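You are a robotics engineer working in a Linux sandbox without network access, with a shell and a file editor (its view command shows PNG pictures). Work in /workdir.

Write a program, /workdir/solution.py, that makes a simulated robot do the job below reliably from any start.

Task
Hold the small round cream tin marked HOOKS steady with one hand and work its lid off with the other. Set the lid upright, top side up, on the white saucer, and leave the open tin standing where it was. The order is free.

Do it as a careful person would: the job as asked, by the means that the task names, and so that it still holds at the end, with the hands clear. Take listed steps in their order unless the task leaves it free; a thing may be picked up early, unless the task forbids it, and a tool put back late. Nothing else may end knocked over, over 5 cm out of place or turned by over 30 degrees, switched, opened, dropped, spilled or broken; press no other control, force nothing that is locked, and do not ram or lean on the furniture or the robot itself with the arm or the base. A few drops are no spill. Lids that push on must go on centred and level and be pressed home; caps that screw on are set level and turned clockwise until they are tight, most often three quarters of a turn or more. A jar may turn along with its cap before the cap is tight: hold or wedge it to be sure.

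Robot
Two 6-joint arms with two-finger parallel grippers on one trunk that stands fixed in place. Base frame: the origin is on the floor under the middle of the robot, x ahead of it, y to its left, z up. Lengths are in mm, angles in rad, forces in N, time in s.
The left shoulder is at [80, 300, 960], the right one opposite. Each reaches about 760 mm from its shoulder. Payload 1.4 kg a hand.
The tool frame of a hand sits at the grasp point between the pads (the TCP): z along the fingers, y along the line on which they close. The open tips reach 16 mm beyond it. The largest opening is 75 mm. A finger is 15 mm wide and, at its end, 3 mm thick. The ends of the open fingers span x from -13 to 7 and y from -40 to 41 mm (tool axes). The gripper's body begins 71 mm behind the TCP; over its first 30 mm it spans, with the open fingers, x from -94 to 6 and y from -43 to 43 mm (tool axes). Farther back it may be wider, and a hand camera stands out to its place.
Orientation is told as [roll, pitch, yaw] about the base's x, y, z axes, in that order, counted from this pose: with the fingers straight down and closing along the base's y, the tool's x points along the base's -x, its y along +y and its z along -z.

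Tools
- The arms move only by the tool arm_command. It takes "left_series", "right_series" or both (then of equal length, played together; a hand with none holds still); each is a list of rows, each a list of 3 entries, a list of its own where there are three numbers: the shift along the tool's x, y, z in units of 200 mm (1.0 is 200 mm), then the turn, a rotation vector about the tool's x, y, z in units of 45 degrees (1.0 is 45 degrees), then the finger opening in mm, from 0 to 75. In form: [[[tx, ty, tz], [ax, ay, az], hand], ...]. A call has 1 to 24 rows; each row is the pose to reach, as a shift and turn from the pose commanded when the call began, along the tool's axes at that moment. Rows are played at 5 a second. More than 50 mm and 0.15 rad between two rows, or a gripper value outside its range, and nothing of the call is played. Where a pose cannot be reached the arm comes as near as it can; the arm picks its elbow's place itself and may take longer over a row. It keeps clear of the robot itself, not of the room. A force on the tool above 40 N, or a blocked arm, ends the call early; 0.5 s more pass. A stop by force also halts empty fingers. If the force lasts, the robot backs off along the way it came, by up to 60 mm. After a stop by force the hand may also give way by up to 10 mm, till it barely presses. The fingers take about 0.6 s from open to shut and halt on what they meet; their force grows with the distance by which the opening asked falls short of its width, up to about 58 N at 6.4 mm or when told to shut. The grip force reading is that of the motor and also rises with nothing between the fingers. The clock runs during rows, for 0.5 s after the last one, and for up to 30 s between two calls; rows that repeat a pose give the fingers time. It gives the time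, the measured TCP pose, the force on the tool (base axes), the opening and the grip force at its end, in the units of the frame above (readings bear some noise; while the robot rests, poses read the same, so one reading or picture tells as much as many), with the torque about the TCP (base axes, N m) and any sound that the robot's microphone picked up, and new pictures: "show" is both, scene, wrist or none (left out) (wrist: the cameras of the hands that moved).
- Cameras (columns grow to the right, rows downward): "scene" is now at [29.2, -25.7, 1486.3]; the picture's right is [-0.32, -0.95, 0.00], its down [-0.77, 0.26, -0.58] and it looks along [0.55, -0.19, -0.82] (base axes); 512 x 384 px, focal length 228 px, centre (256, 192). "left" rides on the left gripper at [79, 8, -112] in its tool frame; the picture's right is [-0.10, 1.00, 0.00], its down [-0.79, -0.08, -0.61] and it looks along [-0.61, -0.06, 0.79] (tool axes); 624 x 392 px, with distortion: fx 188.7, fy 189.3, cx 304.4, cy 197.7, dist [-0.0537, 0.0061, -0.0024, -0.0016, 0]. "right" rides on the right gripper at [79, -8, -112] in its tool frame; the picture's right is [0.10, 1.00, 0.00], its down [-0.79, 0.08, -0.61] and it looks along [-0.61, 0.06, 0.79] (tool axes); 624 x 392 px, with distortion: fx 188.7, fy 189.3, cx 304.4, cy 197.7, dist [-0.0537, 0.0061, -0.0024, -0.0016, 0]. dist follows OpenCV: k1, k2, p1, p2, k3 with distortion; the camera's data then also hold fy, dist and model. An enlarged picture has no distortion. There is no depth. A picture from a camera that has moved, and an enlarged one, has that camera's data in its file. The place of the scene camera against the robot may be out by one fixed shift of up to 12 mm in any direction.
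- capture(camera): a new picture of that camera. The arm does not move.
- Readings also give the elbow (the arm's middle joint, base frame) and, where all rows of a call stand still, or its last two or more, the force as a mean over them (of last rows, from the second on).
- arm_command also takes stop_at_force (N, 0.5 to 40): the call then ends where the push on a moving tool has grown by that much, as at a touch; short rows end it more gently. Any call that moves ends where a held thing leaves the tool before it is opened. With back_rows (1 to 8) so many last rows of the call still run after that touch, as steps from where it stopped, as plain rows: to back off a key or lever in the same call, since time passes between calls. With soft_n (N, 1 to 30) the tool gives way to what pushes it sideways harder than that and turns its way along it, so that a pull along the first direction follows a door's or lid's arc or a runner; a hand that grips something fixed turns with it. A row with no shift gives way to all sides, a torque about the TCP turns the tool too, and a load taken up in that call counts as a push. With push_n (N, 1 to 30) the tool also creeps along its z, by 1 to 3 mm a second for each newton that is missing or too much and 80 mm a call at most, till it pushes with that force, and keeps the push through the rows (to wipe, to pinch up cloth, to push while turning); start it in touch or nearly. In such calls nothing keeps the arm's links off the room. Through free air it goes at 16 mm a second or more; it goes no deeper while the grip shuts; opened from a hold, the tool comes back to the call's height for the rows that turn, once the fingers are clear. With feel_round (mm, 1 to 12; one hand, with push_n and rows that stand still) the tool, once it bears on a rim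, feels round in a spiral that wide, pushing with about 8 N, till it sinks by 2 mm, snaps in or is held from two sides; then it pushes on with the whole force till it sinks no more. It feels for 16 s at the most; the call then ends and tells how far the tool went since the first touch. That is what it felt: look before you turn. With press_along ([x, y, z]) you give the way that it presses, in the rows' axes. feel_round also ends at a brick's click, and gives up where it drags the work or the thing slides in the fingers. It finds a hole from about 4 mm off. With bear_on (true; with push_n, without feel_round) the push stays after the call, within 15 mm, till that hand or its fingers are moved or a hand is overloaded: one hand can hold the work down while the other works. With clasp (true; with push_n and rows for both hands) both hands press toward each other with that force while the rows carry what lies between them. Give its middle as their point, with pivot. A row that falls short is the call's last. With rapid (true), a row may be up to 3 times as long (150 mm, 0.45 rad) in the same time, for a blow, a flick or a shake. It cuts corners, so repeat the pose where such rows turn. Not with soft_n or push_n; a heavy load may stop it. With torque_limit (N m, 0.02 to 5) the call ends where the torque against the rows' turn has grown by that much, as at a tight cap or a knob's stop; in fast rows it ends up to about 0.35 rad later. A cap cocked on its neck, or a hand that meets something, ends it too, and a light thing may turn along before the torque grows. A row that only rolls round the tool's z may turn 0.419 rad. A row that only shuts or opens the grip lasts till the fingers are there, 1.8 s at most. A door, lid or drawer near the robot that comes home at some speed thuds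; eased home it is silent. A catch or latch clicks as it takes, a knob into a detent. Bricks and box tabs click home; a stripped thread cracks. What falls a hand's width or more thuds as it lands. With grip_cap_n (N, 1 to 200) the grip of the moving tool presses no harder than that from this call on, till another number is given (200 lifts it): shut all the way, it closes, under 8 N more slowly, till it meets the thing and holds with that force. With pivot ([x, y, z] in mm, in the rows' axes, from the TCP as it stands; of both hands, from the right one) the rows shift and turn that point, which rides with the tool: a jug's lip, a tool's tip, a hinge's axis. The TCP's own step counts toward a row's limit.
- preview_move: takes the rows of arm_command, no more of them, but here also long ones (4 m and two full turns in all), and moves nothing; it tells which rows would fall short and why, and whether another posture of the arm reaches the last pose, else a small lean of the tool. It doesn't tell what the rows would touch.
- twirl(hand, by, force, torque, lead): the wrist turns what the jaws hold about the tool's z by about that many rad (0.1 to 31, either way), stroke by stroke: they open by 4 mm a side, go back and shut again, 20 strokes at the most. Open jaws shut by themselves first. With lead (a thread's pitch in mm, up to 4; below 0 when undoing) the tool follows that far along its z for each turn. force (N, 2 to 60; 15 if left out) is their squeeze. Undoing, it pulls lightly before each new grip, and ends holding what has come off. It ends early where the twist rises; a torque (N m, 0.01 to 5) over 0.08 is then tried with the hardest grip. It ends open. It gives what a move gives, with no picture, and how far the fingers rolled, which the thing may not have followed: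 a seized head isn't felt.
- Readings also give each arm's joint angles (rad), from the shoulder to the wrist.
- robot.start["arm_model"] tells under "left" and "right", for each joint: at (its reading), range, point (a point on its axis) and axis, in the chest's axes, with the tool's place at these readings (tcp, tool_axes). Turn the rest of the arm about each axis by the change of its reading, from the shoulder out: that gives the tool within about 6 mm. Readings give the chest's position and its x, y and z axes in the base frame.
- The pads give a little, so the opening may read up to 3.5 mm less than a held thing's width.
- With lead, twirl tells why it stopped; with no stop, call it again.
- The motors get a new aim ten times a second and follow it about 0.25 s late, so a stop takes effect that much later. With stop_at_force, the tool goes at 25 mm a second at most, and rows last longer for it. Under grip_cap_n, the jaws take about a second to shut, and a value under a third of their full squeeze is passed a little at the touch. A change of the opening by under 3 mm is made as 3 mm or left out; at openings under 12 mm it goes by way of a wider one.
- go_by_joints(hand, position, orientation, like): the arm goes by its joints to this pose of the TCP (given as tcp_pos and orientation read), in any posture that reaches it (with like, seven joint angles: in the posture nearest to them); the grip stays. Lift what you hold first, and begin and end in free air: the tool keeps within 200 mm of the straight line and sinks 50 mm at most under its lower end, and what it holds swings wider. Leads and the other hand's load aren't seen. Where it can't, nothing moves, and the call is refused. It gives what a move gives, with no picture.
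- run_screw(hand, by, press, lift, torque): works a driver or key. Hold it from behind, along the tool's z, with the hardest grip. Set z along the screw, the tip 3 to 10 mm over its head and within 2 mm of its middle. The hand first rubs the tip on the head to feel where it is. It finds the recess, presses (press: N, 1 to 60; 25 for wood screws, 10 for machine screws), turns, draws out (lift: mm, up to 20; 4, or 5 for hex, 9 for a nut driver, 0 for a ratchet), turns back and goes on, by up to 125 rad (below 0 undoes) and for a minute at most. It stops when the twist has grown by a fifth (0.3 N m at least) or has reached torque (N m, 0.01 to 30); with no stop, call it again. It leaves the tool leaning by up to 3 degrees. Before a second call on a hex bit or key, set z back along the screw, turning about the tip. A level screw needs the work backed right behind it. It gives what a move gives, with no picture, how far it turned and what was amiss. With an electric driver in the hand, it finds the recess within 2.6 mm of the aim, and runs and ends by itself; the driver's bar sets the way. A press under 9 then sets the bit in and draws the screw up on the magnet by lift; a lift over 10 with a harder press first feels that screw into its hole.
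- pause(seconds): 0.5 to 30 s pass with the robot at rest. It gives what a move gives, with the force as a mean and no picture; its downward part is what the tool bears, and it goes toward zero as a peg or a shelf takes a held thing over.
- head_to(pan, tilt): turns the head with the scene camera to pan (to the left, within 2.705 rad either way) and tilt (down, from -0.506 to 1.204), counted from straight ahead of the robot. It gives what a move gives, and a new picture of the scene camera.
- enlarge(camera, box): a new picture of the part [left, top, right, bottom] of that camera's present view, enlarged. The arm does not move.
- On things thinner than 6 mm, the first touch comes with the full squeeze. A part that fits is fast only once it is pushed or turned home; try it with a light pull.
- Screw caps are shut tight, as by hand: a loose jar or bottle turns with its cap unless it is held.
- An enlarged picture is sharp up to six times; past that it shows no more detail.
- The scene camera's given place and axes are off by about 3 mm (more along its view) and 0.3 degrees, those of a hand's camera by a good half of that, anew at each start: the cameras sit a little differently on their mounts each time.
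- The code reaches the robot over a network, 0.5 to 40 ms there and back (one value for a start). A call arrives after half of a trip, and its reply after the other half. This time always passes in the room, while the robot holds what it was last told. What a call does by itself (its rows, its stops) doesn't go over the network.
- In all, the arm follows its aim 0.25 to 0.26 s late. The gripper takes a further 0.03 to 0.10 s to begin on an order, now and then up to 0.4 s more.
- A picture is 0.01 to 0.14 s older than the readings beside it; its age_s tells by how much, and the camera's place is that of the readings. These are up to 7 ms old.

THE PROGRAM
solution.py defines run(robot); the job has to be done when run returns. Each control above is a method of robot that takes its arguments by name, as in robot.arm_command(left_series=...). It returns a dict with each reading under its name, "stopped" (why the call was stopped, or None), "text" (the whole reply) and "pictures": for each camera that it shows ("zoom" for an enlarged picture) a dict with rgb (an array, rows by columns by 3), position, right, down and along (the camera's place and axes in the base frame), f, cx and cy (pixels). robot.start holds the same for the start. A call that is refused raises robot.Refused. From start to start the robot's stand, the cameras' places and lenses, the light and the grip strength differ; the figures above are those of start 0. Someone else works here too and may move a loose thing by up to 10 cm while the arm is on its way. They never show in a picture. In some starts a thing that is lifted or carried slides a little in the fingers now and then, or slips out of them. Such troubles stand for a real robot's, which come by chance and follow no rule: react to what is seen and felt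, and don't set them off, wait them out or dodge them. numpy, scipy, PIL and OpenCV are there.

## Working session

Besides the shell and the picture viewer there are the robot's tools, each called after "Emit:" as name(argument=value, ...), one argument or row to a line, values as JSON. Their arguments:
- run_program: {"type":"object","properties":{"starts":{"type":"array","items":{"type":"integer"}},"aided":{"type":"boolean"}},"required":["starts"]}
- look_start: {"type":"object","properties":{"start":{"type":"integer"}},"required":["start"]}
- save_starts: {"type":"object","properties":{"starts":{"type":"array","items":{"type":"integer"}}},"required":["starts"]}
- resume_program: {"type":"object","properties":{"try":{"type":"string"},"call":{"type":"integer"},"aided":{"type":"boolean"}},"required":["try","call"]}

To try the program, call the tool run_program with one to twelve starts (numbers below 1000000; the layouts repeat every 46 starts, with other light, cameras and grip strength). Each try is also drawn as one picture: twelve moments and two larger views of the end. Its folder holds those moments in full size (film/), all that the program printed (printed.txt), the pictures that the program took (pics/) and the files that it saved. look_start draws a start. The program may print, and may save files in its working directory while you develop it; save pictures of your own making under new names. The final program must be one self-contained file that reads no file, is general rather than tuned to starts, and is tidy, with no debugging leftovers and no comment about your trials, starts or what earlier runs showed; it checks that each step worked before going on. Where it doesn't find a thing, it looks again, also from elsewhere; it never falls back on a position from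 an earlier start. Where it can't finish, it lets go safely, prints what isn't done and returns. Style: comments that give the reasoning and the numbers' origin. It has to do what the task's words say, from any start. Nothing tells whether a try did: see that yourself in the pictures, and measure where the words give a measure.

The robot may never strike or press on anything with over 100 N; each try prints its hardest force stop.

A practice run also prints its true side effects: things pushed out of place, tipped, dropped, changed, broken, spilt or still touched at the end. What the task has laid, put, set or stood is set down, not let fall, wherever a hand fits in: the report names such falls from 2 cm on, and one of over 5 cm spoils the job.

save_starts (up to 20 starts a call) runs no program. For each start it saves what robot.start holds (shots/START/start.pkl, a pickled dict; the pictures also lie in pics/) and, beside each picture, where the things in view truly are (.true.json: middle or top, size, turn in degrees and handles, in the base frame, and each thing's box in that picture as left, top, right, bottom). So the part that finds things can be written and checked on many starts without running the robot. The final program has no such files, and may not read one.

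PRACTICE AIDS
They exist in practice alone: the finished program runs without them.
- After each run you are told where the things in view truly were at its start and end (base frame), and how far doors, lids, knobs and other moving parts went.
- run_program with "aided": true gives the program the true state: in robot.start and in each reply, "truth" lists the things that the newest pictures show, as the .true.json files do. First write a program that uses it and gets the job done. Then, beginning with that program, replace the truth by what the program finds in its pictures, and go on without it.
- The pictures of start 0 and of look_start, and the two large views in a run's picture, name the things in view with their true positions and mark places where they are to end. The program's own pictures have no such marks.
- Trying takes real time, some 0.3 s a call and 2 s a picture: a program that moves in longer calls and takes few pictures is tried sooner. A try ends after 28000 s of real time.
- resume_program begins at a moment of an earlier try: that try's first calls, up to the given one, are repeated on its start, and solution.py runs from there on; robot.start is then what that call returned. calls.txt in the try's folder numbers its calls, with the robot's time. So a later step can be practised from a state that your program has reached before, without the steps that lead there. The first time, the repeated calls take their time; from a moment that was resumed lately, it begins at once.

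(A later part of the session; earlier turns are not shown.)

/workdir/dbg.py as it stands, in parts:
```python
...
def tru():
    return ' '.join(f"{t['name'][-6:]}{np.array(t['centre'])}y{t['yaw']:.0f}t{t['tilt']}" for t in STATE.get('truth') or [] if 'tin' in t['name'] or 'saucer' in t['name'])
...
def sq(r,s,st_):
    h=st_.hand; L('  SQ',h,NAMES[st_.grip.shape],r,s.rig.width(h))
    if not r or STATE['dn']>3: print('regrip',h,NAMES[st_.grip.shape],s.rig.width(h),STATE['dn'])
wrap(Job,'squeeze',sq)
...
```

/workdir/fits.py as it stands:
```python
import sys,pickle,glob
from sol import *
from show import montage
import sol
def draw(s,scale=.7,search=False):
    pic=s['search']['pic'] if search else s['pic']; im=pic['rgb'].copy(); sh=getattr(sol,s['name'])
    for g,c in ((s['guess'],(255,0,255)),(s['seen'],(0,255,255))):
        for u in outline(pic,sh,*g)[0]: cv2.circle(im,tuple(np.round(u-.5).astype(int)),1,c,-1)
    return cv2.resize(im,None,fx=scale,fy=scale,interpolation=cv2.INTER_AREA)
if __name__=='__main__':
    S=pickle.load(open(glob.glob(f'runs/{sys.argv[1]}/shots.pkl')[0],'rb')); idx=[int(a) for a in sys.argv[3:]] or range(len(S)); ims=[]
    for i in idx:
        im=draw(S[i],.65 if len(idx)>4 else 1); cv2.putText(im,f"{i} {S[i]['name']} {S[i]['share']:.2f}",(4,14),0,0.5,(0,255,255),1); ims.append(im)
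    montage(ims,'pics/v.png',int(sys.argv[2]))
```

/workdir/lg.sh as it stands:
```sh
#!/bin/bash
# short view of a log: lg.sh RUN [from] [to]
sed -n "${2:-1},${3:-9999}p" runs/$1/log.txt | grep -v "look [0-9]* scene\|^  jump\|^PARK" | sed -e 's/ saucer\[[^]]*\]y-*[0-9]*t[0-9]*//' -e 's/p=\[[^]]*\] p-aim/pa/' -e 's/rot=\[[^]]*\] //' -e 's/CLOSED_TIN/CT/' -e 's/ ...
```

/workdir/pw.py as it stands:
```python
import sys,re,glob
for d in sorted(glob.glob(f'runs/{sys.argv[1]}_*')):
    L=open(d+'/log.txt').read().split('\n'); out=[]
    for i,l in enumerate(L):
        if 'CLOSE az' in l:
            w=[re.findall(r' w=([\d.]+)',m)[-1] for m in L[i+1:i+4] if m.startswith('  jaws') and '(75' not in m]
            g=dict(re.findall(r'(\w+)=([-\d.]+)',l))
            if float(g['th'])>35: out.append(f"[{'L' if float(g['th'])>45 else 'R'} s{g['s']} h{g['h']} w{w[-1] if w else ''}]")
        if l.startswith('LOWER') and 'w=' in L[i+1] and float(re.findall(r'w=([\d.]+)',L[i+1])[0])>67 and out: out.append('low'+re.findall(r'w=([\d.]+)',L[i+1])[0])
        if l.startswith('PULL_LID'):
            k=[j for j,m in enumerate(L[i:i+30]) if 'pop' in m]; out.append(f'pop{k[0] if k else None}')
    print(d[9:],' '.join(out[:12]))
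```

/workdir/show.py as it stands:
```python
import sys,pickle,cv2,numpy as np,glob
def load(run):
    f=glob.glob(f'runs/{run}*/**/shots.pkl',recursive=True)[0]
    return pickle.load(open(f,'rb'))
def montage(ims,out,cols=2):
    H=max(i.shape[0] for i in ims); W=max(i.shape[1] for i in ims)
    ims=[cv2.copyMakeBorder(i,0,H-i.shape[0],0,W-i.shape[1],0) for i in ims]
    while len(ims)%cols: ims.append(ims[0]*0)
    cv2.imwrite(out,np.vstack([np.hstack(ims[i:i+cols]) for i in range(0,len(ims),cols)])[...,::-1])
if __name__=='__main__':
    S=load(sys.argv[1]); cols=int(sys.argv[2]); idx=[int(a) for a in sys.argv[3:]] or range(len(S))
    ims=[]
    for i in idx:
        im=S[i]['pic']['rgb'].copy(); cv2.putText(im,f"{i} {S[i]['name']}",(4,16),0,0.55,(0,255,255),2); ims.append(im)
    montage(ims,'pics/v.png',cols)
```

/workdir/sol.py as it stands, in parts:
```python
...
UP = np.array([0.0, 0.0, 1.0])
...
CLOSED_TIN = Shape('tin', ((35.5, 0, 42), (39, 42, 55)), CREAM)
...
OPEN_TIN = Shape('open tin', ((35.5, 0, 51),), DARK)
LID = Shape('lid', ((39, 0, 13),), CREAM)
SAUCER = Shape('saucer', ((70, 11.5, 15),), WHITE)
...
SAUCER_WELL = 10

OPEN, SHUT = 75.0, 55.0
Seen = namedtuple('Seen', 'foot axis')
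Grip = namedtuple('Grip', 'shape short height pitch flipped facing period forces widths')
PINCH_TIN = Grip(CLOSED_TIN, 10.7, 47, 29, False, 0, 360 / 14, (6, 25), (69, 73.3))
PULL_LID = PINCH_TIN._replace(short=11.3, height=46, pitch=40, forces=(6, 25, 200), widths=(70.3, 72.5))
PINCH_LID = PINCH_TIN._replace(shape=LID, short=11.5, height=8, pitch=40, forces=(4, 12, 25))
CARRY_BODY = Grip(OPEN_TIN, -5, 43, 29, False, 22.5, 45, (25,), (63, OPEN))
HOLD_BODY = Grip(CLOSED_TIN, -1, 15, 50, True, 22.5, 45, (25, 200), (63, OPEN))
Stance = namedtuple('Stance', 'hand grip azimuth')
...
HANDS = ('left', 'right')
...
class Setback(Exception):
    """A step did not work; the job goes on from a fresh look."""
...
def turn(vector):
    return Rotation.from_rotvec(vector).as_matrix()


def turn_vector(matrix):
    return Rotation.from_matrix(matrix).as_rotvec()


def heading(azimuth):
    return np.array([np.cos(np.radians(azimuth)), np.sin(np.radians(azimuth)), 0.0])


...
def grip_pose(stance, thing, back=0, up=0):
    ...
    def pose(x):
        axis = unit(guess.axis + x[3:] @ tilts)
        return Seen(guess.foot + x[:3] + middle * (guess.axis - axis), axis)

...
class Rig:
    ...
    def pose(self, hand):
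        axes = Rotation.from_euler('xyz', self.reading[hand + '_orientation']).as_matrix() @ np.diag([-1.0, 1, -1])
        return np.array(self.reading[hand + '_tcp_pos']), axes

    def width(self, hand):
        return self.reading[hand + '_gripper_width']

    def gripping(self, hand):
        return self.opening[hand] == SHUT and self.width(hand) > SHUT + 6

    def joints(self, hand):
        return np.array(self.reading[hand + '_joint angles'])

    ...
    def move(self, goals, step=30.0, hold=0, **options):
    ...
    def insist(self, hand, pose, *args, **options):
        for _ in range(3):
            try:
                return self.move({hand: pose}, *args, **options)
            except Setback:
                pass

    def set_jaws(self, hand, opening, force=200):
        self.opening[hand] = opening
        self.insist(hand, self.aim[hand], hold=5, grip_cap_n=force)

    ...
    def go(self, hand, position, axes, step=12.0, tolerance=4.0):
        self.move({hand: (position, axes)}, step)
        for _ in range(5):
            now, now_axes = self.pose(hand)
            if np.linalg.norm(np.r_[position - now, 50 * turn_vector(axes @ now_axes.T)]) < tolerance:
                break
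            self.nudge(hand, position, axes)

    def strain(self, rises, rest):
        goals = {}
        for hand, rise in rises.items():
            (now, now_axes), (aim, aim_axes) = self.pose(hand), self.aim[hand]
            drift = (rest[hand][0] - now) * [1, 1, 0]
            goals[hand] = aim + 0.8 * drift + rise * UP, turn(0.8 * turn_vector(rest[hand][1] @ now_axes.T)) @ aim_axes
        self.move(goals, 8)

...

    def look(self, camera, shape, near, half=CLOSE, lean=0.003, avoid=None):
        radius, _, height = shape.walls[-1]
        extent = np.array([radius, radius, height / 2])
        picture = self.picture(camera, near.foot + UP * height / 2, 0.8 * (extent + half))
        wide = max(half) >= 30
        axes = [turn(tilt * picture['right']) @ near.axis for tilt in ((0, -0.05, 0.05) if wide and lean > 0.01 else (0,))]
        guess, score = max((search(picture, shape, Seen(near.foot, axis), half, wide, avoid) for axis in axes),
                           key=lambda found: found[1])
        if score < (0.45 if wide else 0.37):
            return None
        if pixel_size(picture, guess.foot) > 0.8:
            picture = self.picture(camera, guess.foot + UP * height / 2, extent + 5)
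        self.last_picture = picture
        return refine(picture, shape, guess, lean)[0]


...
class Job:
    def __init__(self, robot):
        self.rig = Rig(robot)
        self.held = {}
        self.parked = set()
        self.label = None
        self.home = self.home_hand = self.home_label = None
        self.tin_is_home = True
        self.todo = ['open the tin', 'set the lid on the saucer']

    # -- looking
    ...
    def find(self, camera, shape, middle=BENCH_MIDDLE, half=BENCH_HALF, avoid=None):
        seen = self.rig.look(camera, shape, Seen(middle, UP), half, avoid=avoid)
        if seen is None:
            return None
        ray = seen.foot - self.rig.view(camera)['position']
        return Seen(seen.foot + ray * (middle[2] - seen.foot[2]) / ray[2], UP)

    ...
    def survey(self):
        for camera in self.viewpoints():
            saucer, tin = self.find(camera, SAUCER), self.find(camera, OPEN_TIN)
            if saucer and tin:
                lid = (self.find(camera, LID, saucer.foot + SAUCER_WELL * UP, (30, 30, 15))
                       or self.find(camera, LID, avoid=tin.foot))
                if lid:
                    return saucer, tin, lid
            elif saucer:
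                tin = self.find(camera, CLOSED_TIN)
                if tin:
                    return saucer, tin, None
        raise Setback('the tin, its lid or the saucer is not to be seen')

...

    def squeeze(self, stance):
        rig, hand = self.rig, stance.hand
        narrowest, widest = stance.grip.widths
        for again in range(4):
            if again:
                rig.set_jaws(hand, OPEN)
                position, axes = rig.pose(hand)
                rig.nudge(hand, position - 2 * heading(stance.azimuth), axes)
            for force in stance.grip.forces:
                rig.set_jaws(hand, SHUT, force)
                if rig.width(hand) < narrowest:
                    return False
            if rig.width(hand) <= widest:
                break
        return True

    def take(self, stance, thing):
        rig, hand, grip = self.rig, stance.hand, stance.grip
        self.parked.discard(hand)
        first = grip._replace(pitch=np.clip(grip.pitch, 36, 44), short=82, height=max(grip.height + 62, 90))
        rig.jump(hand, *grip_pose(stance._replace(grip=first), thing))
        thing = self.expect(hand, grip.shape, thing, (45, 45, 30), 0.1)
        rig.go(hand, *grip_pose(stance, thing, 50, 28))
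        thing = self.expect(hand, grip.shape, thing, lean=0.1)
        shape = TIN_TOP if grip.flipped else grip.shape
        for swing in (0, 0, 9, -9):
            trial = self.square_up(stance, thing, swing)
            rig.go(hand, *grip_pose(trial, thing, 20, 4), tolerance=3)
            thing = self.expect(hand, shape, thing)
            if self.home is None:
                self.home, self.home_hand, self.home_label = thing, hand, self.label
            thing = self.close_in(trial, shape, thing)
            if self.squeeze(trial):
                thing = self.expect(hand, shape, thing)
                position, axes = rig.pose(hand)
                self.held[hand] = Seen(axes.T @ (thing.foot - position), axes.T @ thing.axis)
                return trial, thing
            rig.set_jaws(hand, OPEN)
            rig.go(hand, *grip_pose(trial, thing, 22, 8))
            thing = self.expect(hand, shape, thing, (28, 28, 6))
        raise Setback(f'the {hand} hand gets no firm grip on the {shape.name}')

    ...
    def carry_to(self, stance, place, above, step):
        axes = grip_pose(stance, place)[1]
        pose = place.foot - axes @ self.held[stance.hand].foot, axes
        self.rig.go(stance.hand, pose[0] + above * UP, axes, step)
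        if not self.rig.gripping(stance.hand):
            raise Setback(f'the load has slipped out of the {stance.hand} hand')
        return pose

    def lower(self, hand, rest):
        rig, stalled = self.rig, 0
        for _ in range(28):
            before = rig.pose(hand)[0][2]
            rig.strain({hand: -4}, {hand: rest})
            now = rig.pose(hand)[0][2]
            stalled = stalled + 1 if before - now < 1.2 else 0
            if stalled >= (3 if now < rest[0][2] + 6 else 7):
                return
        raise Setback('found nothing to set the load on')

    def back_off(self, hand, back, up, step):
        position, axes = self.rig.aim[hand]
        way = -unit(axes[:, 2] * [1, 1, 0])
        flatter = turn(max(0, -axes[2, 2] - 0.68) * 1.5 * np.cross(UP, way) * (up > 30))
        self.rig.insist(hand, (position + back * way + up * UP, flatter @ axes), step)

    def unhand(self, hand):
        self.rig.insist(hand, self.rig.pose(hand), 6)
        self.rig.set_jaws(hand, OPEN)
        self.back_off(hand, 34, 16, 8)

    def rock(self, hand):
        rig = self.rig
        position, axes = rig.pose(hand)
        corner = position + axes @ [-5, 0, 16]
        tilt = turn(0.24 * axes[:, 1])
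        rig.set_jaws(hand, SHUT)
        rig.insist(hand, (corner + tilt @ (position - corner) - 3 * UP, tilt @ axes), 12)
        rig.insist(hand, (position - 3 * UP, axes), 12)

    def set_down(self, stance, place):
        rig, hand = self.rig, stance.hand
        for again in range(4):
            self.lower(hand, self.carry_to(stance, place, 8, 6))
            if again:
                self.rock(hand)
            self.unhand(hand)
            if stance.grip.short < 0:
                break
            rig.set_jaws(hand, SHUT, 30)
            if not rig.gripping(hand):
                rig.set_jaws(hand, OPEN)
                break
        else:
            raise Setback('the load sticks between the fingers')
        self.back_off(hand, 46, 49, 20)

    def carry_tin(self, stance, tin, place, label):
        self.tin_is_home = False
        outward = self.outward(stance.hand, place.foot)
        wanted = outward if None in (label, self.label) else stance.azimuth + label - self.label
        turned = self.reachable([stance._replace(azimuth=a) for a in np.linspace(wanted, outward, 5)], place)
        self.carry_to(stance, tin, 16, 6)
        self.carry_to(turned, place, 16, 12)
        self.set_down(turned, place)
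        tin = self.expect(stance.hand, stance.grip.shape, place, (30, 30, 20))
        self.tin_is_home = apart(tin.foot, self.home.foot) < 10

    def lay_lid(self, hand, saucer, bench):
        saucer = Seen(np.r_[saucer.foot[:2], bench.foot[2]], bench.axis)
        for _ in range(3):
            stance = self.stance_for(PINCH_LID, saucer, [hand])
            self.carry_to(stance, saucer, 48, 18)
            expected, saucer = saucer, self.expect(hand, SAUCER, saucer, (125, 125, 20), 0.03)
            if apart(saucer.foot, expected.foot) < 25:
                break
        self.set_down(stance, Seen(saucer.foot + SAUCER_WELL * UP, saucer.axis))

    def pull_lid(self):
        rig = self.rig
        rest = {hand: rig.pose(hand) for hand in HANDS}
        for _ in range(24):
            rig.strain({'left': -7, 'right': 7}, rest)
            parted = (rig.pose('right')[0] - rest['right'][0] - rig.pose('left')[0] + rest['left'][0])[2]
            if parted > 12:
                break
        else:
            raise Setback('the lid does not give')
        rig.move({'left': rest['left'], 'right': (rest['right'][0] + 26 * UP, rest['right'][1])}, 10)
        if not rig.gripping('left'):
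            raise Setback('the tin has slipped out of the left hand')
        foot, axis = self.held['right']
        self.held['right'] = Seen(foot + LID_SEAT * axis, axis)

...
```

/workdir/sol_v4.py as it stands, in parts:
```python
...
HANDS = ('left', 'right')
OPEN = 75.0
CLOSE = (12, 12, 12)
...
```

```bash
cd /workdir && python3 - <<'EOF'
s=open('sol.py').read()
def rep(a,b):
    global s
    assert s.count(a)==1,(a,s.count(a))
    s=s.replace(a,b)
def between(a,b,new):
    global s
    i=s.index(a); j=s.index(b,i)
    s=s[:i]+new+s[j:]
rep("facing period forces widths')","facing period shut forces widths')")
rep("360 / 14, (6, 25), (69, 73.3))","360 / 14, 66, (6, 25), (69, OPEN))")
rep("short=11.3, height=46, pitch=40, forces=(6, 25, 200), widths=(70.3, 72.5))","short=11.7, height=45.5, pitch=40, forces=(6, 25, 200), widths=(70.7, 72.6))")
rep("45, (25,), (63, OPEN))","45, 55, (25,), (63, OPEN))")
rep("Grip(CLOSED_TIN, -1, 15, 50, True, 22.5, 45, (25, 200)","Grip(CLOSED_TIN, 2.5, 14, 50, True, 22.5, 45, 55, (25, 200)")
rep("OPEN, SHUT = 75.0, 55.0","OPEN = 75.0")
rep("self.opening[hand] == SHUT and self.width(hand) > SHUT + 6","self.opening[hand] < OPEN and self.reading[hand + '_grasp_force'] > 6")
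rep("""            if np.linalg.norm(np.r_[position - now, 50 * turn_vector(axes @ now_axes.T)]) < tolerance:
                break
""","""            arrived = np.linalg.norm(np.r_[position - now, 50 * turn_vector(axes @ now_axes.T)]) < tolerance
            if arrived or self.bears_down(hand):
                break
""")
rep("""    def joints(self""","""    def bears_down(self, hand):
        return self.pose(hand)[0][2] - self.aim[hand][0][2] > 24

    def joints(self""")
rep("lean=0.003, avoid=None):","lean=0.003, avoid=None, least=0.0):")
rep("if score < (0.45 if wide else 0.37):","if score < max(least, 0.45 if wide else 0.37):")
rep("half, avoid=avoid)","half, avoid=avoid, least=0 if shape is LID else 0.57)")
rep("""            saucer, tin = self.find(camera, SAUCER), self.find(camera, OPEN_TIN)
""","""            saucer = self.find(camera, SAUCER)
            tin = self.pulled and self.find(camera, OPEN_TIN)
""")
rep("        self.tin_is_home = True\n","        self.tin_is_home = True\n        self.pulled = False\n")
between("    def squeeze(","    def take(","""    def squeeze(self, stance):
        for force in stance.grip.forces:
            self.rig.set_jaws(stance.hand, stance.grip.shut, force)
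            if self.rig.width(stance.hand) < stance.grip.widths[0]:
                break
        return self.rig.width(stance.hand)

""")
rep("""            if self.squeeze(trial):
""","""            width = self.squeeze(trial)
            if grip.widths[0] <= width <= grip.widths[1]:
""")
rep("""            rig.set_jaws(hand, OPEN)
            rig.go(hand, *grip_pose(trial, thing, 22, 8))
""","""            if width > grip.widths[1]:
                stance = stance._replace(grip=stance.grip._replace(short=stance.grip.short + 1.5))
            rig.set_jaws(hand, OPEN)
            rig.go(hand, *grip_pose(trial, thing, 22, 8))
""")
rep("if stalled >= (3 if now < rest[0][2] + 6 else 7):","if stalled >= (3 if now < rest[0][2] + 6 else 7) or (stalled and rig.bears_down(hand)):")
rep("self.back_off(hand, 34, 16, 8)","self.back_off(hand, 22, 9, 8)")
between("    def rock(","    def carry_tin(","""    def rock(self, hand):
        rig = self.rig
        position, axes = rig.pose(hand)
        corner = position + axes @ [-5, 0, 16]
        for angle in (0.12, 0.2, 0.26):
            if rig.width(hand) > 72:
                tilt = turn(angle * axes[:, 1])
                rig.insist(hand, (corner + tilt @ (position - corner) - 3 * UP, tilt @ axes), 12)
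                rig.insist(hand, (position - 3 * UP, axes), 12)

    def set_down(self, stance, place):
        rig, hand = self.rig, stance.hand
        for again in range(4):
            self.lower(hand, self.carry_to(stance, place, 8, 6))
            if again:
                self.rock(hand)
            self.unhand(hand)
            if stance.grip.short < 0:
                break
            rig.set_jaws(hand, 68.5)
            if not rig.gripping(hand):
                rig.set_jaws(hand, OPEN)
                break
        else:
            raise Setback('the load sticks between the fingers')
        self.back_off(hand, 58, 56, 20)

""")
rep("        self.back_off(hand, 46, 49, 20)","        self.back_off(hand, 58, 56, 20)")
rep("Seen(saucer.foot + SAUCER_WELL * UP, saucer.axis))","Seen(saucer.foot + SAUCER_WELL * UP - 8 * heading(stance.azimuth), saucer.axis))")
between("        for _ in range(24):\n            rig.strain({'left'","        foot, axis = self.held['right']","""        self.pulled = True
        gap = (rest['right'][0] - rest['left'][0])[2]
        for _ in range(24):
            rig.strain({'left': -7, 'right': 7}, rest)
            before, gap = gap, (rig.pose('right')[0] - rig.pose('left')[0])[2]
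            if gap - before > 7:
                break
        else:
            raise Setback('the lid does not give')
        rig.move({'left': rest['left'], 'right': (rest['right'][0] + 26 * UP, rest['right'][1])}, 10)
        if not all(map(rig.gripping, HANDS)) or rig.pose('right')[0][2] < rest['right'][0][2] + 12:
            raise Setback('the lid has not come off')
""")
open('sol.py','w').write(s)
d=open('dbg.py').read()
d=d.replace("""    if not r or STATE['dn']>3: print(""","""    if not st_.grip.widths[0]<=r<=st_.grip.widths[1]: print(""")
open('dbg.py','w').write(d)
EOF
grep -n "SHUT" sol.py; python3 - <<'EOF'
import re,glob
mx=[]
for f in glob.glob('/workdir/runs/03[2]_*/log.txt')+glob.glob('/workdir/runs/028_*/log.txt'):
    L=open(f).read().split('\n')
    for i,l in enumerate(L):
        if l.startswith('PULL_LID'):
            z=lambda m:[float(x.split()[-1]) for x in re.findall(r' p=\[([^\]]*)\]',m)]
            r0=z([m for m in L[:i] if 'jaws' in m and ' r p=' in m][-1])[0]; l0=z([m for m in L[:i] if 'jaws' in m and ' l p=' in m][-1])[0]
            g=[r0-l0]+[z(m)[1]-z(m)[0] for m in L[i+1:i+30] if 'mv' in m and '|' in m]
            d=[round(b-a,1) for a,b in zip(g,g[1:])]
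            print(f[14:-8],'max before',max(d[:-2]),'pop',d[-2],'end',round(g[-1]-g[0]),end='; ')
EOF
```

```text
032_start32 max before 1.2 pop 1.6 end 4; 032_start32 max before 1.6 pop 42.6 end 30; 032_start24 max before 9.0 pop 1.1 end 16; 032_start30 max before 1.4 pop 19.4 end 22; 032_start28 max before 1.4 pop 17.6 end 19; 032_start18 max before 1.5 pop 7.7 end 15; 032_start22 max before 7.4 pop 30.8 end 31; 032_start29 max before 1.5 pop 20.2 end 28; 032_start26 max before 1.4 pop 28.8 end 29; 032_start23 max before 1.1 pop 21.6 end 25; 032_start27 max before 1.6 pop 12.8 end 20; 032_start31 max before 1.1 pop 25.8 end 25; 032_start25 max before 1.3 pop 18.4 end 24; 028_start14 max before 2.0 pop 43.5 end 30; 028_start17 max before 1.2 pop 31.7 end 26; 028_start5 max before 2.1 pop 35.4 end 32; 028_start18 max before 1.9 pop 24.7 end 23; 028_start19 max before 6.3 pop 9.5 end 19; 028_start21 max before 1.1 pop 30.2 end 30; 028_start2 max before 4.8 pop 5.7 end 16; 028_start20 max before 1.5 pop 25.5 end 26; 
```

```bash
cd /workdir && python3 - <<'EOF'
s=open('sol.py').read()
def between(a,b,new):
    global s
    i=s.index(a); j=s.index(b,i)
    s=s[:i]+new+s[j:]
between("        self.pulled = True\n","        foot, axis = self.held['right']","""        self.pulled = True

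        def parted():
            return (rig.pose('right')[0] - rest['right'][0] - rig.pose('left')[0] + rest['left'][0])[2]

        gaps = [0.0]
        for _ in range(24):
            rig.strain({'left': -7, 'right': 7}, rest)
            gaps.append(parted())
            if gaps[-1] > 12 and np.diff(gaps).max() > 4:
                break
        rig.move({'left': rest['left'], 'right': (rest['right'][0] + 26 * UP, rest['right'][1])}, 10)
        if parted() < 10 or not all(map(rig.gripping, HANDS)):
            raise Setback('the lid has not come off')
""")
open('sol.py','w').write(s)
EOF
cat > expH.py <<'EOF'
# deep pinch, stop after the lid is laid
PULLER=PULLER._replace(grip=PULL_LID._replace(short=9.6,widths=(72.4,75)))
class Done(BaseException): pass
def _rel(s,h):
    s.rig.look('right',LID,Seen(s.rig.pose('right')[0]+[90,0,-70],UP)); print(tru()); raise Done
_sd=Job.set_down
def sd(s,st_,pl):
    if st_.grip.shape is LID: print('release w',s.rig.width(st_.hand))
    _sd(s,st_,pl)
    if st_.grip.shape is LID: _rel(s,0)
Job.set_down=sd
_sj=Rig.set_jaws
def sj(s,h,o,*a):
    _sj(s,h,o,*a)
    if o==68.5 and s.gripping(h): print('stuck',s.width(h))
Rig.set_jaws=sj
_r2=run
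def run(robot):
    try: _r2(robot)
    except Done: pass
EOF
cat sol.py dbg.py expH.py > solution.py
```

```text
(no output)
```

Emit:
run_program(
  starts=[18,23,28,31,33,34,35,36],
  aided=true,
)

```text
start 18: the program ran to its end; ended at 131 s after 130 calls; force stops 0; side effects: tin is still touched; picture: runs/033_start18/film.png
truly, at the start (base frame, mm): tin middle [670.0, 0.0, 886.0], turned -90.0 degrees; pink-rimmed saucer middle [630.0, -200.0, 868.0], turned -90.0 degrees; marker pen middle [780.0, -310.0, 869.0], turned -82.0 degrees; tin lid middle [670.0, 0.0, 908.0], turned -90.0 degrees; contents card middle [805.0, -170.0, 860.0], turned -90.0 degrees; wrapped bundle middle [830.0, 350.0, 888.0], turned -80.0 degrees; rabbit figurine middle [809.0, 471.0, 910.0], turned 160.0 degrees
truly, at the end (base frame, mm): tin middle [534.0, 10.0, 886.0], turned -69.0 degrees; tin lid middle [633.0, -200.0, 875.0], turned -128.0 degrees; pink-rimmed saucer middle [630.0, -201.0, 868.0], turned -91.0 degrees; rubber stamp middle [790.0, -20.0, 898.0], turned -90.0 degrees; marker pen middle [780.0, -310.0, 869.0], turned -82.0 degrees; contents card middle [805.0, -170.0, 860.0], turned -90.0 degrees; small parcel middle [832.0, 160.0, 905.0], turned -90.0 degrees; ink pad middle [875.0, -30.0, 866.0], turned -90.0 degrees; packing tape roll middle [890.0, -320.0, 884.0], turned -90.0 degrees; hardware pouch middle [850.0, -468.0, 865.0]; wrapped bundle middle [830.0, 350.0, 888.0], turned -80.0 degrees
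truly, parts that move: label dial turns from 0 (shut) to 180 (open) degrees: 0 at the start, 0 to 0 on the way, 0 at the end; label printer switch turns from 0 (shut) to 50 (open) degrees: -0 at the start, -0 to -0 on the way, -0 at the end; label printer print key slides from 0 (shut) to 3 (open) mm: -0 at the start, -0 to -0 on the way, -0 at the end; parcel scale tare key slides from 0 (shut) to 3 (open) mm: -0 at the start, -0 to -0 on the way, -0 at the end
pull 7 72.3
release w 72.3
stuck 73.8
rock 72.0
tin[534.  10. 886.]y-69t0 in lid[ 633. -200.  875.]y-128t0 saucer[ 630. -201.  868.]y-91t0

start 23: the program ran to its end; ended at 115 s after 124 calls; force stops 0; side effects: tin is still touched; picture: runs/033_start23/film.png
truly, at the start (base frame, mm): tin middle [670.0, -50.0, 886.0], turned -90.0 degrees; pink-rimmed saucer middle [630.0, -250.0, 868.0], turned -90.0 degrees; tin lid middle [670.0, -50.0, 908.0], turned -90.0 degrees; marker pen middle [780.0, -360.0, 869.0], turned -82.0 degrees; contents card middle [805.0, -220.0, 860.0], turned -90.0 degrees; rabbit figurine middle [809.0, 421.0, 910.0], turned 160.0 degrees; wrapped bundle middle [830.0, 300.0, 888.0], turned -80.0 degrees
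truly, at the end (base frame, mm): tin middle [535.0, 18.0, 887.0], turned -71.0 degrees; tin lid middle [637.0, -254.0, 875.0], turned -137.0 degrees; pink-rimmed saucer middle [629.0, -251.0, 868.0], turned -88.0 degrees; rubber stamp middle [790.0, -70.0, 898.0], turned -90.0 degrees; marker pen middle [780.0, -360.0, 869.0], turned -82.0 degrees; contents card middle [805.0, -220.0, 860.0], turned -90.0 degrees; small parcel middle [832.0, 110.0, 905.0], turned -90.0 degrees; ink pad middle [875.0, -80.0, 866.0], turned -90.0 degrees; packing tape roll middle [890.0, -370.0, 884.0], turned -90.0 degrees; wrapped bundle middle [830.0, 300.0, 888.0], turned -80.0 degrees; hardware pouch middle [850.0, -518.0, 865.0]
truly, parts that move: parcel scale tare key slides from 0 (shut) to 3 (open) mm: -0 at the start, -0 to -0 on the way, -0 at the end; label dial turns from 0 (shut) to 180 (open) degrees: 0 at the start, 0 to 0 on the way, 0 at the end; label printer print key slides from 0 (shut) to 3 (open) mm: -0 at the start, -0 to -0 on the way, -0 at the end; label printer switch turns from 0 (shut) to 50 (open) degrees: -0 at the start, -0 to -0 on the way, -0 at the end
pull 7 68.3
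release w 68.3
tin[535.  18. 887.]y-71t1 in lid[ 637. -254.  875.]y-137t1 saucer[ 629. -251.  868.]y-88t0

start 28: the program ran to its end; ended at 117 s after 121 calls; force stops 0; side effects: tin is still touched; picture: runs/033_start28/film.png
truly, at the start (base frame, mm): tin middle [670.0, -50.0, 886.0], turned -90.0 degrees; pink-rimmed saucer middle [630.0, -250.0, 868.0], turned -90.0 degrees; tin lid middle [670.0, -50.0, 908.0], turned -90.0 degrees; marker pen middle [780.0, -360.0, 869.0], turned -82.0 degrees; contents card middle [805.0, -220.0, 860.0], turned -90.0 degrees; rabbit figurine middle [809.0, 421.0, 910.0], turned 160.0 degrees; wrapped bundle middle [830.0, 300.0, 888.0], turned -80.0 degrees
truly, at the end (base frame, mm): tin middle [540.0, 9.0, 886.0], turned -69.0 degrees; tin lid middle [628.0, -250.0, 874.0], turned -132.0 degrees; pink-rimmed saucer middle [630.0, -250.0, 868.0], turned -90.0 degrees; rubber stamp middle [790.0, -70.0, 898.0], turned -90.0 degrees; marker pen middle [780.0, -360.0, 869.0], turned -82.0 degrees; contents card middle [805.0, -220.0, 860.0], turned -90.0 degrees; small parcel middle [832.0, 110.0, 905.0], turned -90.0 degrees; ink pad middle [875.0, -80.0, 866.0], turned -90.0 degrees; packing tape roll middle [890.0, -370.0, 884.0], turned -90.0 degrees; wrapped bundle middle [830.0, 300.0, 888.0], turned -80.0 degrees; hardware pouch middle [850.0, -518.0, 865.0]
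truly, parts that move: parcel scale tare key slides from 0 (shut) to 3 (open) mm: -0 at the start, -0 to -0 on the way, -0 at the end; label dial turns from 0 (shut) to 180 (open) degrees: 0 at the start, 0 to 0 on the way, 0 at the end; label printer print key slides from 0 (shut) to 3 (open) mm: -0 at the start, -0 to -0 on the way, -0 at the end; label printer switch turns from 0 (shut) to 50 (open) degrees: -0 at the start, -0 to -0 on the way, -0 at the end
pull 7 72.8
release w 72.8
tin[540.   9. 886.]y-69t0 in lid[ 628. -250.  874.]y-132t0 saucer[ 630. -250.  868.]y-90t0

start 31: the program ran to its end; ended at 119 s after 122 calls; force stops 0; side effects: tin is still touched; picture: runs/033_start31/film.png
truly, at the start (base frame, mm): tin middle [670.0, -100.0, 886.0], turned -90.0 degrees; pink-rimmed saucer middle [630.0, -300.0, 868.0], turned -90.0 degrees; tin lid middle [670.0, -100.0, 908.0], turned -90.0 degrees; marker pen middle [780.0, -410.0, 869.0], turned -82.0 degrees; contents card middle [805.0, -270.0, 860.0], turned -90.0 degrees; rabbit figurine middle [809.0, 371.0, 910.0], turned 160.0 degrees; rubber stamp middle [790.0, -120.0, 898.0], turned -90.0 degrees; wrapped bundle middle [830.0, 250.0, 888.0], turned -80.0 degrees; teacup middle [811.0, 481.0, 891.0], turned 110.0 degrees
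truly, at the end (base frame, mm): tin middle [530.0, 21.0, 886.0], turned -71.0 degrees; tin lid middle [625.0, -303.0, 875.0], turned -141.0 degrees; pink-rimmed saucer middle [630.0, -300.0, 868.0], turned -90.0 degrees; marker pen middle [780.0, -410.0, 869.0], turned -82.0 degrees; contents card middle [805.0, -270.0, 860.0], turned -90.0 degrees; small parcel middle [832.0, 60.0, 905.0], turned -90.0 degrees; rubber stamp middle [790.0, -120.0, 898.0], turned -90.0 degrees; wrapped bundle middle [830.0, 250.0, 888.0], turned -80.0 degrees; ink pad middle [875.0, -130.0, 866.0], turned -90.0 degrees; packing tape roll middle [890.0, -420.0, 884.0], turned -90.0 degrees; hardware pouch middle [850.0, -568.0, 865.0]; parcel scale tare key middle [960.0, -10.0, 895.0], slid to -0.0 (shut 0.0, open 3.0); rabbit figurine middle [809.0, 371.0, 910.0], turned 160.0 degrees
truly, parts that move: parcel scale tare key slides from 0 (shut) to 3 (open) mm: -0 at the start, -0 to -0 on the way, -0 at the end; label dial turns from 0 (shut) to 180 (open) degrees: 0 at the start, 0 to 0 on the way, 0 at the end; label printer switch turns from 0 (shut) to 50 (open) degrees: -0 at the start, -0 to -0 on the way, -0 at the end; label printer print key slides from 0 (shut) to 3 (open) mm: -0 at the start, -0 to -0 on the way, -0 at the end
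pull 9 72.4
release w 72.4
tin[530.  21. 886.]y-71t1 in lid[ 625. -303.  875.]y-141t1 saucer[ 630. -300.  868.]y-90t0

start 33: the program ran to its end; ended at 118 s after 124 calls; force stops 0; side effects: tin is still touched; picture: runs/033_start33/film.png
truly, at the start (base frame, mm): tin middle [670.0, -100.0, 886.0], turned -90.0 degrees; pink-rimmed saucer middle [630.0, -300.0, 868.0], turned -90.0 degrees; tin lid middle [670.0, -100.0, 908.0], turned -90.0 degrees; marker pen middle [780.0, -410.0, 869.0], turned -82.0 degrees; contents card middle [805.0, -270.0, 860.0], turned -90.0 degrees; rabbit figurine middle [809.0, 371.0, 910.0], turned 160.0 degrees; rubber stamp middle [790.0, -120.0, 898.0], turned -90.0 degrees; wrapped bundle middle [830.0, 250.0, 888.0], turned -80.0 degrees
truly, at the end (base frame, mm): tin middle [532.0, 23.0, 886.0], turned -72.0 degrees; tin lid middle [624.0, -302.0, 875.0], turned -141.0 degrees; pink-rimmed saucer middle [630.0, -300.0, 868.0], turned -90.0 degrees; marker pen middle [780.0, -410.0, 869.0], turned -82.0 degrees; contents card middle [805.0, -270.0, 860.0], turned -90.0 degrees; small parcel middle [832.0, 60.0, 905.0], turned -90.0 degrees; rubber stamp middle [790.0, -120.0, 898.0], turned -90.0 degrees; wrapped bundle middle [830.0, 250.0, 888.0], turned -80.0 degrees; ink pad middle [875.0, -130.0, 866.0], turned -90.0 degrees; packing tape roll middle [890.0, -420.0, 884.0], turned -90.0 degrees; rabbit figurine middle [809.0, 371.0, 910.0], turned 160.0 degrees; parcel scale tare key middle [960.0, -10.0, 895.0], slid to -0.0 (shut 0.0, open 3.0); hardware pouch middle [850.0, -568.0, 865.0]
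truly, parts that move: parcel scale tare key slides from 0 (shut) to 3 (open) mm: -0 at the start, -0 to -0 on the way, -0 at the end; label dial turns from 0 (shut) to 180 (open) degrees: 0 at the start, 0 to 0 on the way, 0 at the end; label printer print key slides from 0 (shut) to 3 (open) mm: -0 at the start, -0 to -0 on the way, -0 at the end; label printer switch turns from 0 (shut) to 50 (open) degrees: -0 at the start, -0 to -0 on the way, -0 at the end
pull 8 71.9
release w 71.9
tin[532.  23. 886.]y-72t0 in lid[ 624. -302.  875.]y-141t1 saucer[ 630. -300.  868.]y-90t0

start 34: the program ran to its end; ended at 129 s after 138 calls; force stops 0; side effects: tin is still touched; picture: runs/033_start34/film.png
truly, at the start (base frame, mm): tin middle [670.0, -50.0, 886.0], turned -90.0 degrees; pink-rimmed saucer middle [630.0, -250.0, 868.0], turned -90.0 degrees; tin lid middle [670.0, -50.0, 908.0], turned -90.0 degrees; marker pen middle [780.0, -360.0, 869.0], turned -82.0 degrees; contents card middle [805.0, -220.0, 860.0], turned -90.0 degrees; rabbit figurine middle [809.0, 421.0, 910.0], turned 160.0 degrees; wrapped bundle middle [830.0, 300.0, 888.0], turned -80.0 degrees
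truly, at the end (base frame, mm): tin middle [534.0, 22.0, 886.0], turned -70.0 degrees; tin lid middle [622.0, -252.0, 875.0], turned -133.0 degrees; pink-rimmed saucer middle [630.0, -250.0, 868.0], turned -90.0 degrees; rubber stamp middle [790.0, -70.0, 898.0], turned -90.0 degrees; marker pen middle [780.0, -360.0, 869.0], turned -82.0 degrees; contents card middle [805.0, -220.0, 860.0], turned -90.0 degrees; small parcel middle [832.0, 110.0, 905.0], turned -90.0 degrees; ink pad middle [875.0, -80.0, 866.0], turned -90.0 degrees; packing tape roll middle [890.0, -370.0, 884.0], turned -90.0 degrees; wrapped bundle middle [830.0, 300.0, 888.0], turned -80.0 degrees; hardware pouch middle [850.0, -518.0, 865.0]
truly, parts that move: parcel scale tare key slides from 0 (shut) to 3 (open) mm: -0 at the start, -0 to -0 on the way, -0 at the end; label dial turns from 0 (shut) to 180 (open) degrees: 0 at the start, 0 to 0 on the way, 0 at the end; label printer print key slides from 0 (shut) to 3 (open) mm: -0 at the start, -0 to -0 on the way, -0 at the end; label printer switch turns from 0 (shut) to 50 (open) degrees: -0 at the start, -0 to -0 on the way, -0 at the end
regrip right CLOSED_TIN 72.2 3
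pull 7 72.2
release w 72.2
tin[534.  22. 886.]y-70t0 in lid[ 622. -252.  875.]y-133t1 saucer[ 630. -250.  868.]y-90t0

start 35: the program ran to its end; ended at 234 s after 247 calls; force stops 0; side effects: none; picture: runs/033_start35/film.png
truly, at the start (base frame, mm): tin middle [670.0, -100.0, 886.0], turned -90.0 degrees; pink-rimmed saucer middle [630.0, -300.0, 868.0], turned -90.0 degrees; tin lid middle [670.0, -100.0, 908.0], turned -90.0 degrees; marker pen middle [780.0, -410.0, 869.0], turned -82.0 degrees; contents card middle [805.0, -270.0, 860.0], turned -90.0 degrees; rabbit figurine middle [809.0, 371.0, 910.0], turned 160.0 degrees; rubber stamp middle [790.0, -120.0, 898.0], turned -90.0 degrees; wrapped bundle middle [830.0, 250.0, 888.0], turned -80.0 degrees
truly, at the end (base frame, mm): tin middle [532.0, 18.0, 886.0], turned -73.0 degrees; tin lid middle [532.0, 18.0, 908.0], turned -73.0 degrees; pink-rimmed saucer middle [630.0, -300.0, 868.0], turned -90.0 degrees; small parcel middle [832.0, 60.0, 905.0], turned -90.0 degrees; wrapped bundle middle [830.0, 250.0, 888.0], turned -80.0 degrees; rubber stamp middle [790.0, -120.0, 898.0], turned -90.0 degrees; rabbit figurine middle [809.0, 371.0, 910.0], turned 160.0 degrees; contents card middle [805.0, -270.0, 860.0], turned -90.0 degrees; ink pad middle [875.0, -130.0, 866.0], turned -90.0 degrees; marker pen middle [780.0, -410.0, 869.0], turned -82.0 degrees; parcel scale tare key middle [960.0, -10.0, 895.0], slid to -0.0 (shut 0.0, open 3.0)
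truly, parts that move: parcel scale tare key slides from 0 (shut) to 3 (open) mm: -0 at the start, -0 to -0 on the way, -0 at the end; label dial turns from 0 (shut) to 180 (open) degrees: 0 at the start, 0 to 0 on the way, 0 at the end; label printer print key slides from 0 (shut) to 3 (open) mm: -0 at the start, -0 to -0 on the way, -0 at the end
setback: the right camera does not see the tin where it should be
setback: the right camera does not see the tin where it should be
setback: the right camera does not see the tin where it should be
setback: the right camera does not see the tin where it should be
not done: open the tin, set the lid on the saucer, put the tin back

start 36: the program ran to its end; ended at 487 s after 518 calls; force stops 0; side effects: none; picture: runs/033_start36/film.png
truly, at the start (base frame, mm): tin middle [670.0, -50.0, 886.0], turned -90.0 degrees; pink-rimmed saucer middle [630.0, -250.0, 868.0], turned -90.0 degrees; tin lid middle [670.0, -50.0, 908.0], turned -90.0 degrees; marker pen middle [780.0, -360.0, 869.0], turned -82.0 degrees; contents card middle [805.0, -220.0, 860.0], turned -90.0 degrees; rabbit figurine middle [809.0, 421.0, 910.0], turned 160.0 degrees; wrapped bundle middle [830.0, 300.0, 888.0], turned -80.0 degrees
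truly, at the end (base frame, mm): tin middle [546.0, 18.0, 886.0], turned -68.0 degrees; tin lid middle [546.0, 18.0, 908.0], turned -68.0 degrees; pink-rimmed saucer middle [630.0, -250.0, 868.0], turned -90.0 degrees; small parcel middle [832.0, 110.0, 905.0], turned -90.0 degrees; rubber stamp middle [790.0, -70.0, 898.0], turned -90.0 degrees; wrapped bundle middle [830.0, 300.0, 888.0], turned -80.0 degrees; contents card middle [805.0, -220.0, 860.0], turned -90.0 degrees; ink pad middle [875.0, -80.0, 866.0], turned -90.0 degrees; rabbit figurine middle [809.0, 421.0, 910.0], turned 160.0 degrees; marker pen middle [780.0, -360.0, 869.0], turned -82.0 degrees; parcel scale tare key middle [960.0, 40.0, 895.0], slid to -0.0 (shut 0.0, open 3.0)
truly, parts that move: parcel scale tare key slides from 0 (shut) to 3 (open) mm: -0 at the start, -0 to -0 on the way, -0 at the end; label dial turns from 0 (shut) to 180 (open) degrees: 0 at the start, 0 to 0 on the way, 0 at the end; label printer print key slides from 0 (shut) to 3 (open) mm: -0 at the start, -0 to -0 on the way, -0 at the end
regrip right CLOSED_TIN 72.2 3
regrip right CLOSED_TIN 72.2 3
regrip right CLOSED_TIN 72.2 3
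regrip right CLOSED_TIN 71.9 3
setback: the right hand gets no firm grip on the tin
regrip right CLOSED_TIN 72.2 3
regrip right CLOSED_TIN 72.2 3
regrip right CLOSED_TIN 72.2 3
regrip right CLOSED_TIN 72.2 3
setback: the right hand gets no firm grip on the tin
regrip right CLOSED_TIN 72.2 3
regrip right CLOSED_TIN 71.9 3
regrip right CLOSED_TIN 72.2 3
regrip right CLOSED_TIN 72.2 3
setback: the right hand gets no firm grip on the tin
regrip right CLOSED_TIN 72.2 3
regrip right CLOSED_TIN 72.2 3
regrip right CLOSED_TIN 71.9 3
regrip right CLOSED_TIN 72.2 3
setback: the right hand gets no firm grip on the tin
not done: open the tin, set the lid on the saucer, put the tin back
```

```bash
cd /workdir && python3 pw.py 033 | cut -c1-200; n=$(grep -n "^OPEN_TIN" runs/033_start35/log.txt | head -1 | cut -d: -f1); grep calib runs/033_start35/log.txt; W=190 ./lg.sh 033_start35 $((n+12)) $((n+30)) | grep -v "^ mv\|xx"; grep NONE runs/033_start35/log.txt | grep -v scene | cut -c1-100;  n=$(grep -n "^PULL_LID" runs/033_start23/log.txt | head -1 | cut -d: -f1); sed -n "$((n-1)),$((n+9))p" runs/033_start23/log.txt | sed -e 's/.*| r/r/' | cut -c1-150
```

```text
start18 [L s1.9 h14.4 w64.5] [R s10.8 h45.1 w72.9] pop6 low72.6 low73.8
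start23 [L s2.7 h13.8 w64.8] [R s9.5 h45.3 w73.2] pop6 low68.3
start28 [L s2.8 h13.1 w64.6] [R s10.0 h45.7 w73.3] pop6 low72.8
start31 [L s2.7 h14.3 w64.8] [R s9.4 h45.8 w73.4] pop8 low72.2
start33 [L s3.9 h13.8 w64.4] [R s9.3 h46.1 w72.9] pop7 low71.9
start34 [L s2.9 h12.9 w64.5] [R s9.6 h45.4 w72.2] [R s9.3 h47.2 w72.8] pop6 low72.2
start35 [L s3.1 h12.8 w64.6] [L s3.8 h13.7 w64.3] [L s3.9 h16.6 w64.6] [L s3.0 h15.1 w64.6]
start36 [L s2.2 h13.5 w64.7] [R s8.4 h44.9 w72.2] [R s9.6 h45.3 w72.2] [R s8.3 h46.0 w72.2] [R s9.4 h45.6 w71.9] [L s2.1 h13.8 w64.4] [R s10.4 h43.5 w72.2] [R s9.9 h45.1 w72.2] [R s8.5 h45.3 w72.2] [R
calib left [-1.6 -1.1  0.4]
calib right [-0.4 -0.9 -2.3]
 jaws 79 (55, 25) l pa=[2.7 2.2 4.7] F=[-4.8 1.3 0.3] w=64.9 g=22.1
 jaws 80 (55, 200) l pa=[2.7 2. 4.7] F=[-3.6 1.1 0.2] w=64.6 g=58.0
 SQ left CT 64.6 64.6
 look 81 left #18 TIN_TOP [527.4 17.8 861. ] ax[0.6 0.5] q=0.69 sc=0.91 s=3.4 side=-0.6 h=12.6 th=50.1 roll=0.3 w=64.6 | tin[527. 19. 886.]y-75t0 in lid[527. 19. 908.]y-75t0
 held left az=-91 s=3.4 side=-0.6 h=12.6 th=50.1 roll=0.3 w=64.6
TAKE 81 73.0 [69]
 look 84 right #20 CT [536.7 34.2 863.7] ax[-0.9 -2.7] q=0.00 sc=0.42 NONE | tin[527. 19. 886.]y-75t0 in lid[527. 19. 908.]y-75t0
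LET_GO 84 75.9 []
RELEASE 84 75.9 []
 jaws 86 (75.0,) r pa=[-0.4 0.4 -0.8] F=[-1.4 -0.3 -1. ] w=75.1 g=0.0
LOWER 88 82.2 []
  look 84 right #20 CLOSED_TIN [536.7  34.2 863.7] ax[-0.9 -2.7] q=0.00 sc=0.42 NONE | tin[527.  19.
  look 132 right #32 CLOSED_TIN [528.5  20.1 872. ] ax[-0.9 -2.7] q=0.00 sc=0.42 NONE | tin[527.  19
  look 183 right #44 CLOSED_TIN [539.6  42.5 860.8] ax[0. 0.] q=0.00 sc=0.41 NONE | tin[531.  19. 88
  look 234 right #57 CLOSED_TIN [540.6  32.4 863.7] ax[-0.9 -2.7] q=0.00 sc=0.44 NONE | tin[532.  18
  held right az=70 s=9.3 side=0.7 h=45.5 th=40.3 roll=0.1 w=73.2
PULL_LID 98 84.7 []
r p=[526.1   0.7 916.7] p-aim=[ 0.6 -4.4 -2. ] rot=[-0.4 -0.  -0.4] F=[ 0.  -0.4 -1.1] w=73.2 g=55.0
r p=[526.1   0.1 917.7] p-aim=[ 0.2 -5.5 -8. ] rot=[-1.3  0.1 -0.6] F=[-5.2 -2.8 -2.1] w=72.9 g=54.7
r p=[526.3  -0.1 918.2] p-aim=[  0.   -6.8 -14.5] rot=[-2.   0.3 -0.8] F=[-4.6 -2.4 -5.5] w=72.9 g=54.4
r p=[526.5  -1.  919.7] p-aim=[ -0.   -8.9 -20. ] rot=[-3.1  0.6 -1.1] F=[-4.1 -2.1 -4.8] w=72.9 g=53.4
r p=[526.4  -2.5 921. ] p-aim=[ -0.2 -12.3 -25.7] rot=[-4.3  1.  -1.5] F=[ 0.8  1.6 -4.6] w=72.9 g=52.8
   !! 104 89.1 None ['heard: pop']
r p=[525.2   7.  936.4] p-aim=[ -1.5  -5.9 -17.3] rot=[-1.9  1.6 -0.7] F=[ 0.1 -0.4 -2. ] w=70.5 g=39.3
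r p=[525.7   1.5 934.8] p-aim=[-0.9  0.1 -5.9] rot=[0.2 0.7 0. ] F=[ 2.9  1.1 -0.3] w=68.3 g=25.0
CARRY_TO 105 90.6 [70]
```

```bash
cd /workdir && cat > sv.py <<'EOF'
import sys,pickle
from sol import *
from show import montage
from fits import draw
ims=[]
for a in sys.argv[2:]:
    run,i=a.split(':'); S=pickle.load(open(f'runs/{run}/shots.pkl','rb')); s=S[int(i)]
    im=draw(s,.8,search=True); cv2.putText(im,f"{a} {s['name']} {s['search']['score']:.2f}",(4,14),0,0.5,(0,255,255),1); ims.append(im)
montage(ims,'pics/v.png',int(sys.argv[1]))
EOF
python3 sv.py 2 033_start35:20 033_start35:44 033_start35:57 033_start34:20; grep -h -A2 "^TAKE.*\[69\]" runs/03[23]_*/log.txt | grep -o "sc=[0-9.]*" | sort | tr '\n' ' '
```

```text
sc=0.41 sc=0.42 sc=0.42 sc=0.44 sc=0.57 sc=0.57 sc=0.57 sc=0.58 sc=0.64 sc=0.65 sc=0.65 sc=0.66 sc=0.67 sc=0.68 sc=0.68 sc=0.68 sc=0.69 sc=0.70 sc=0.70 sc=0.70 sc=0.71 sc=0.71 sc=0.72 sc=0.73 sc=0.73 sc=0.73 sc=0.74 
```

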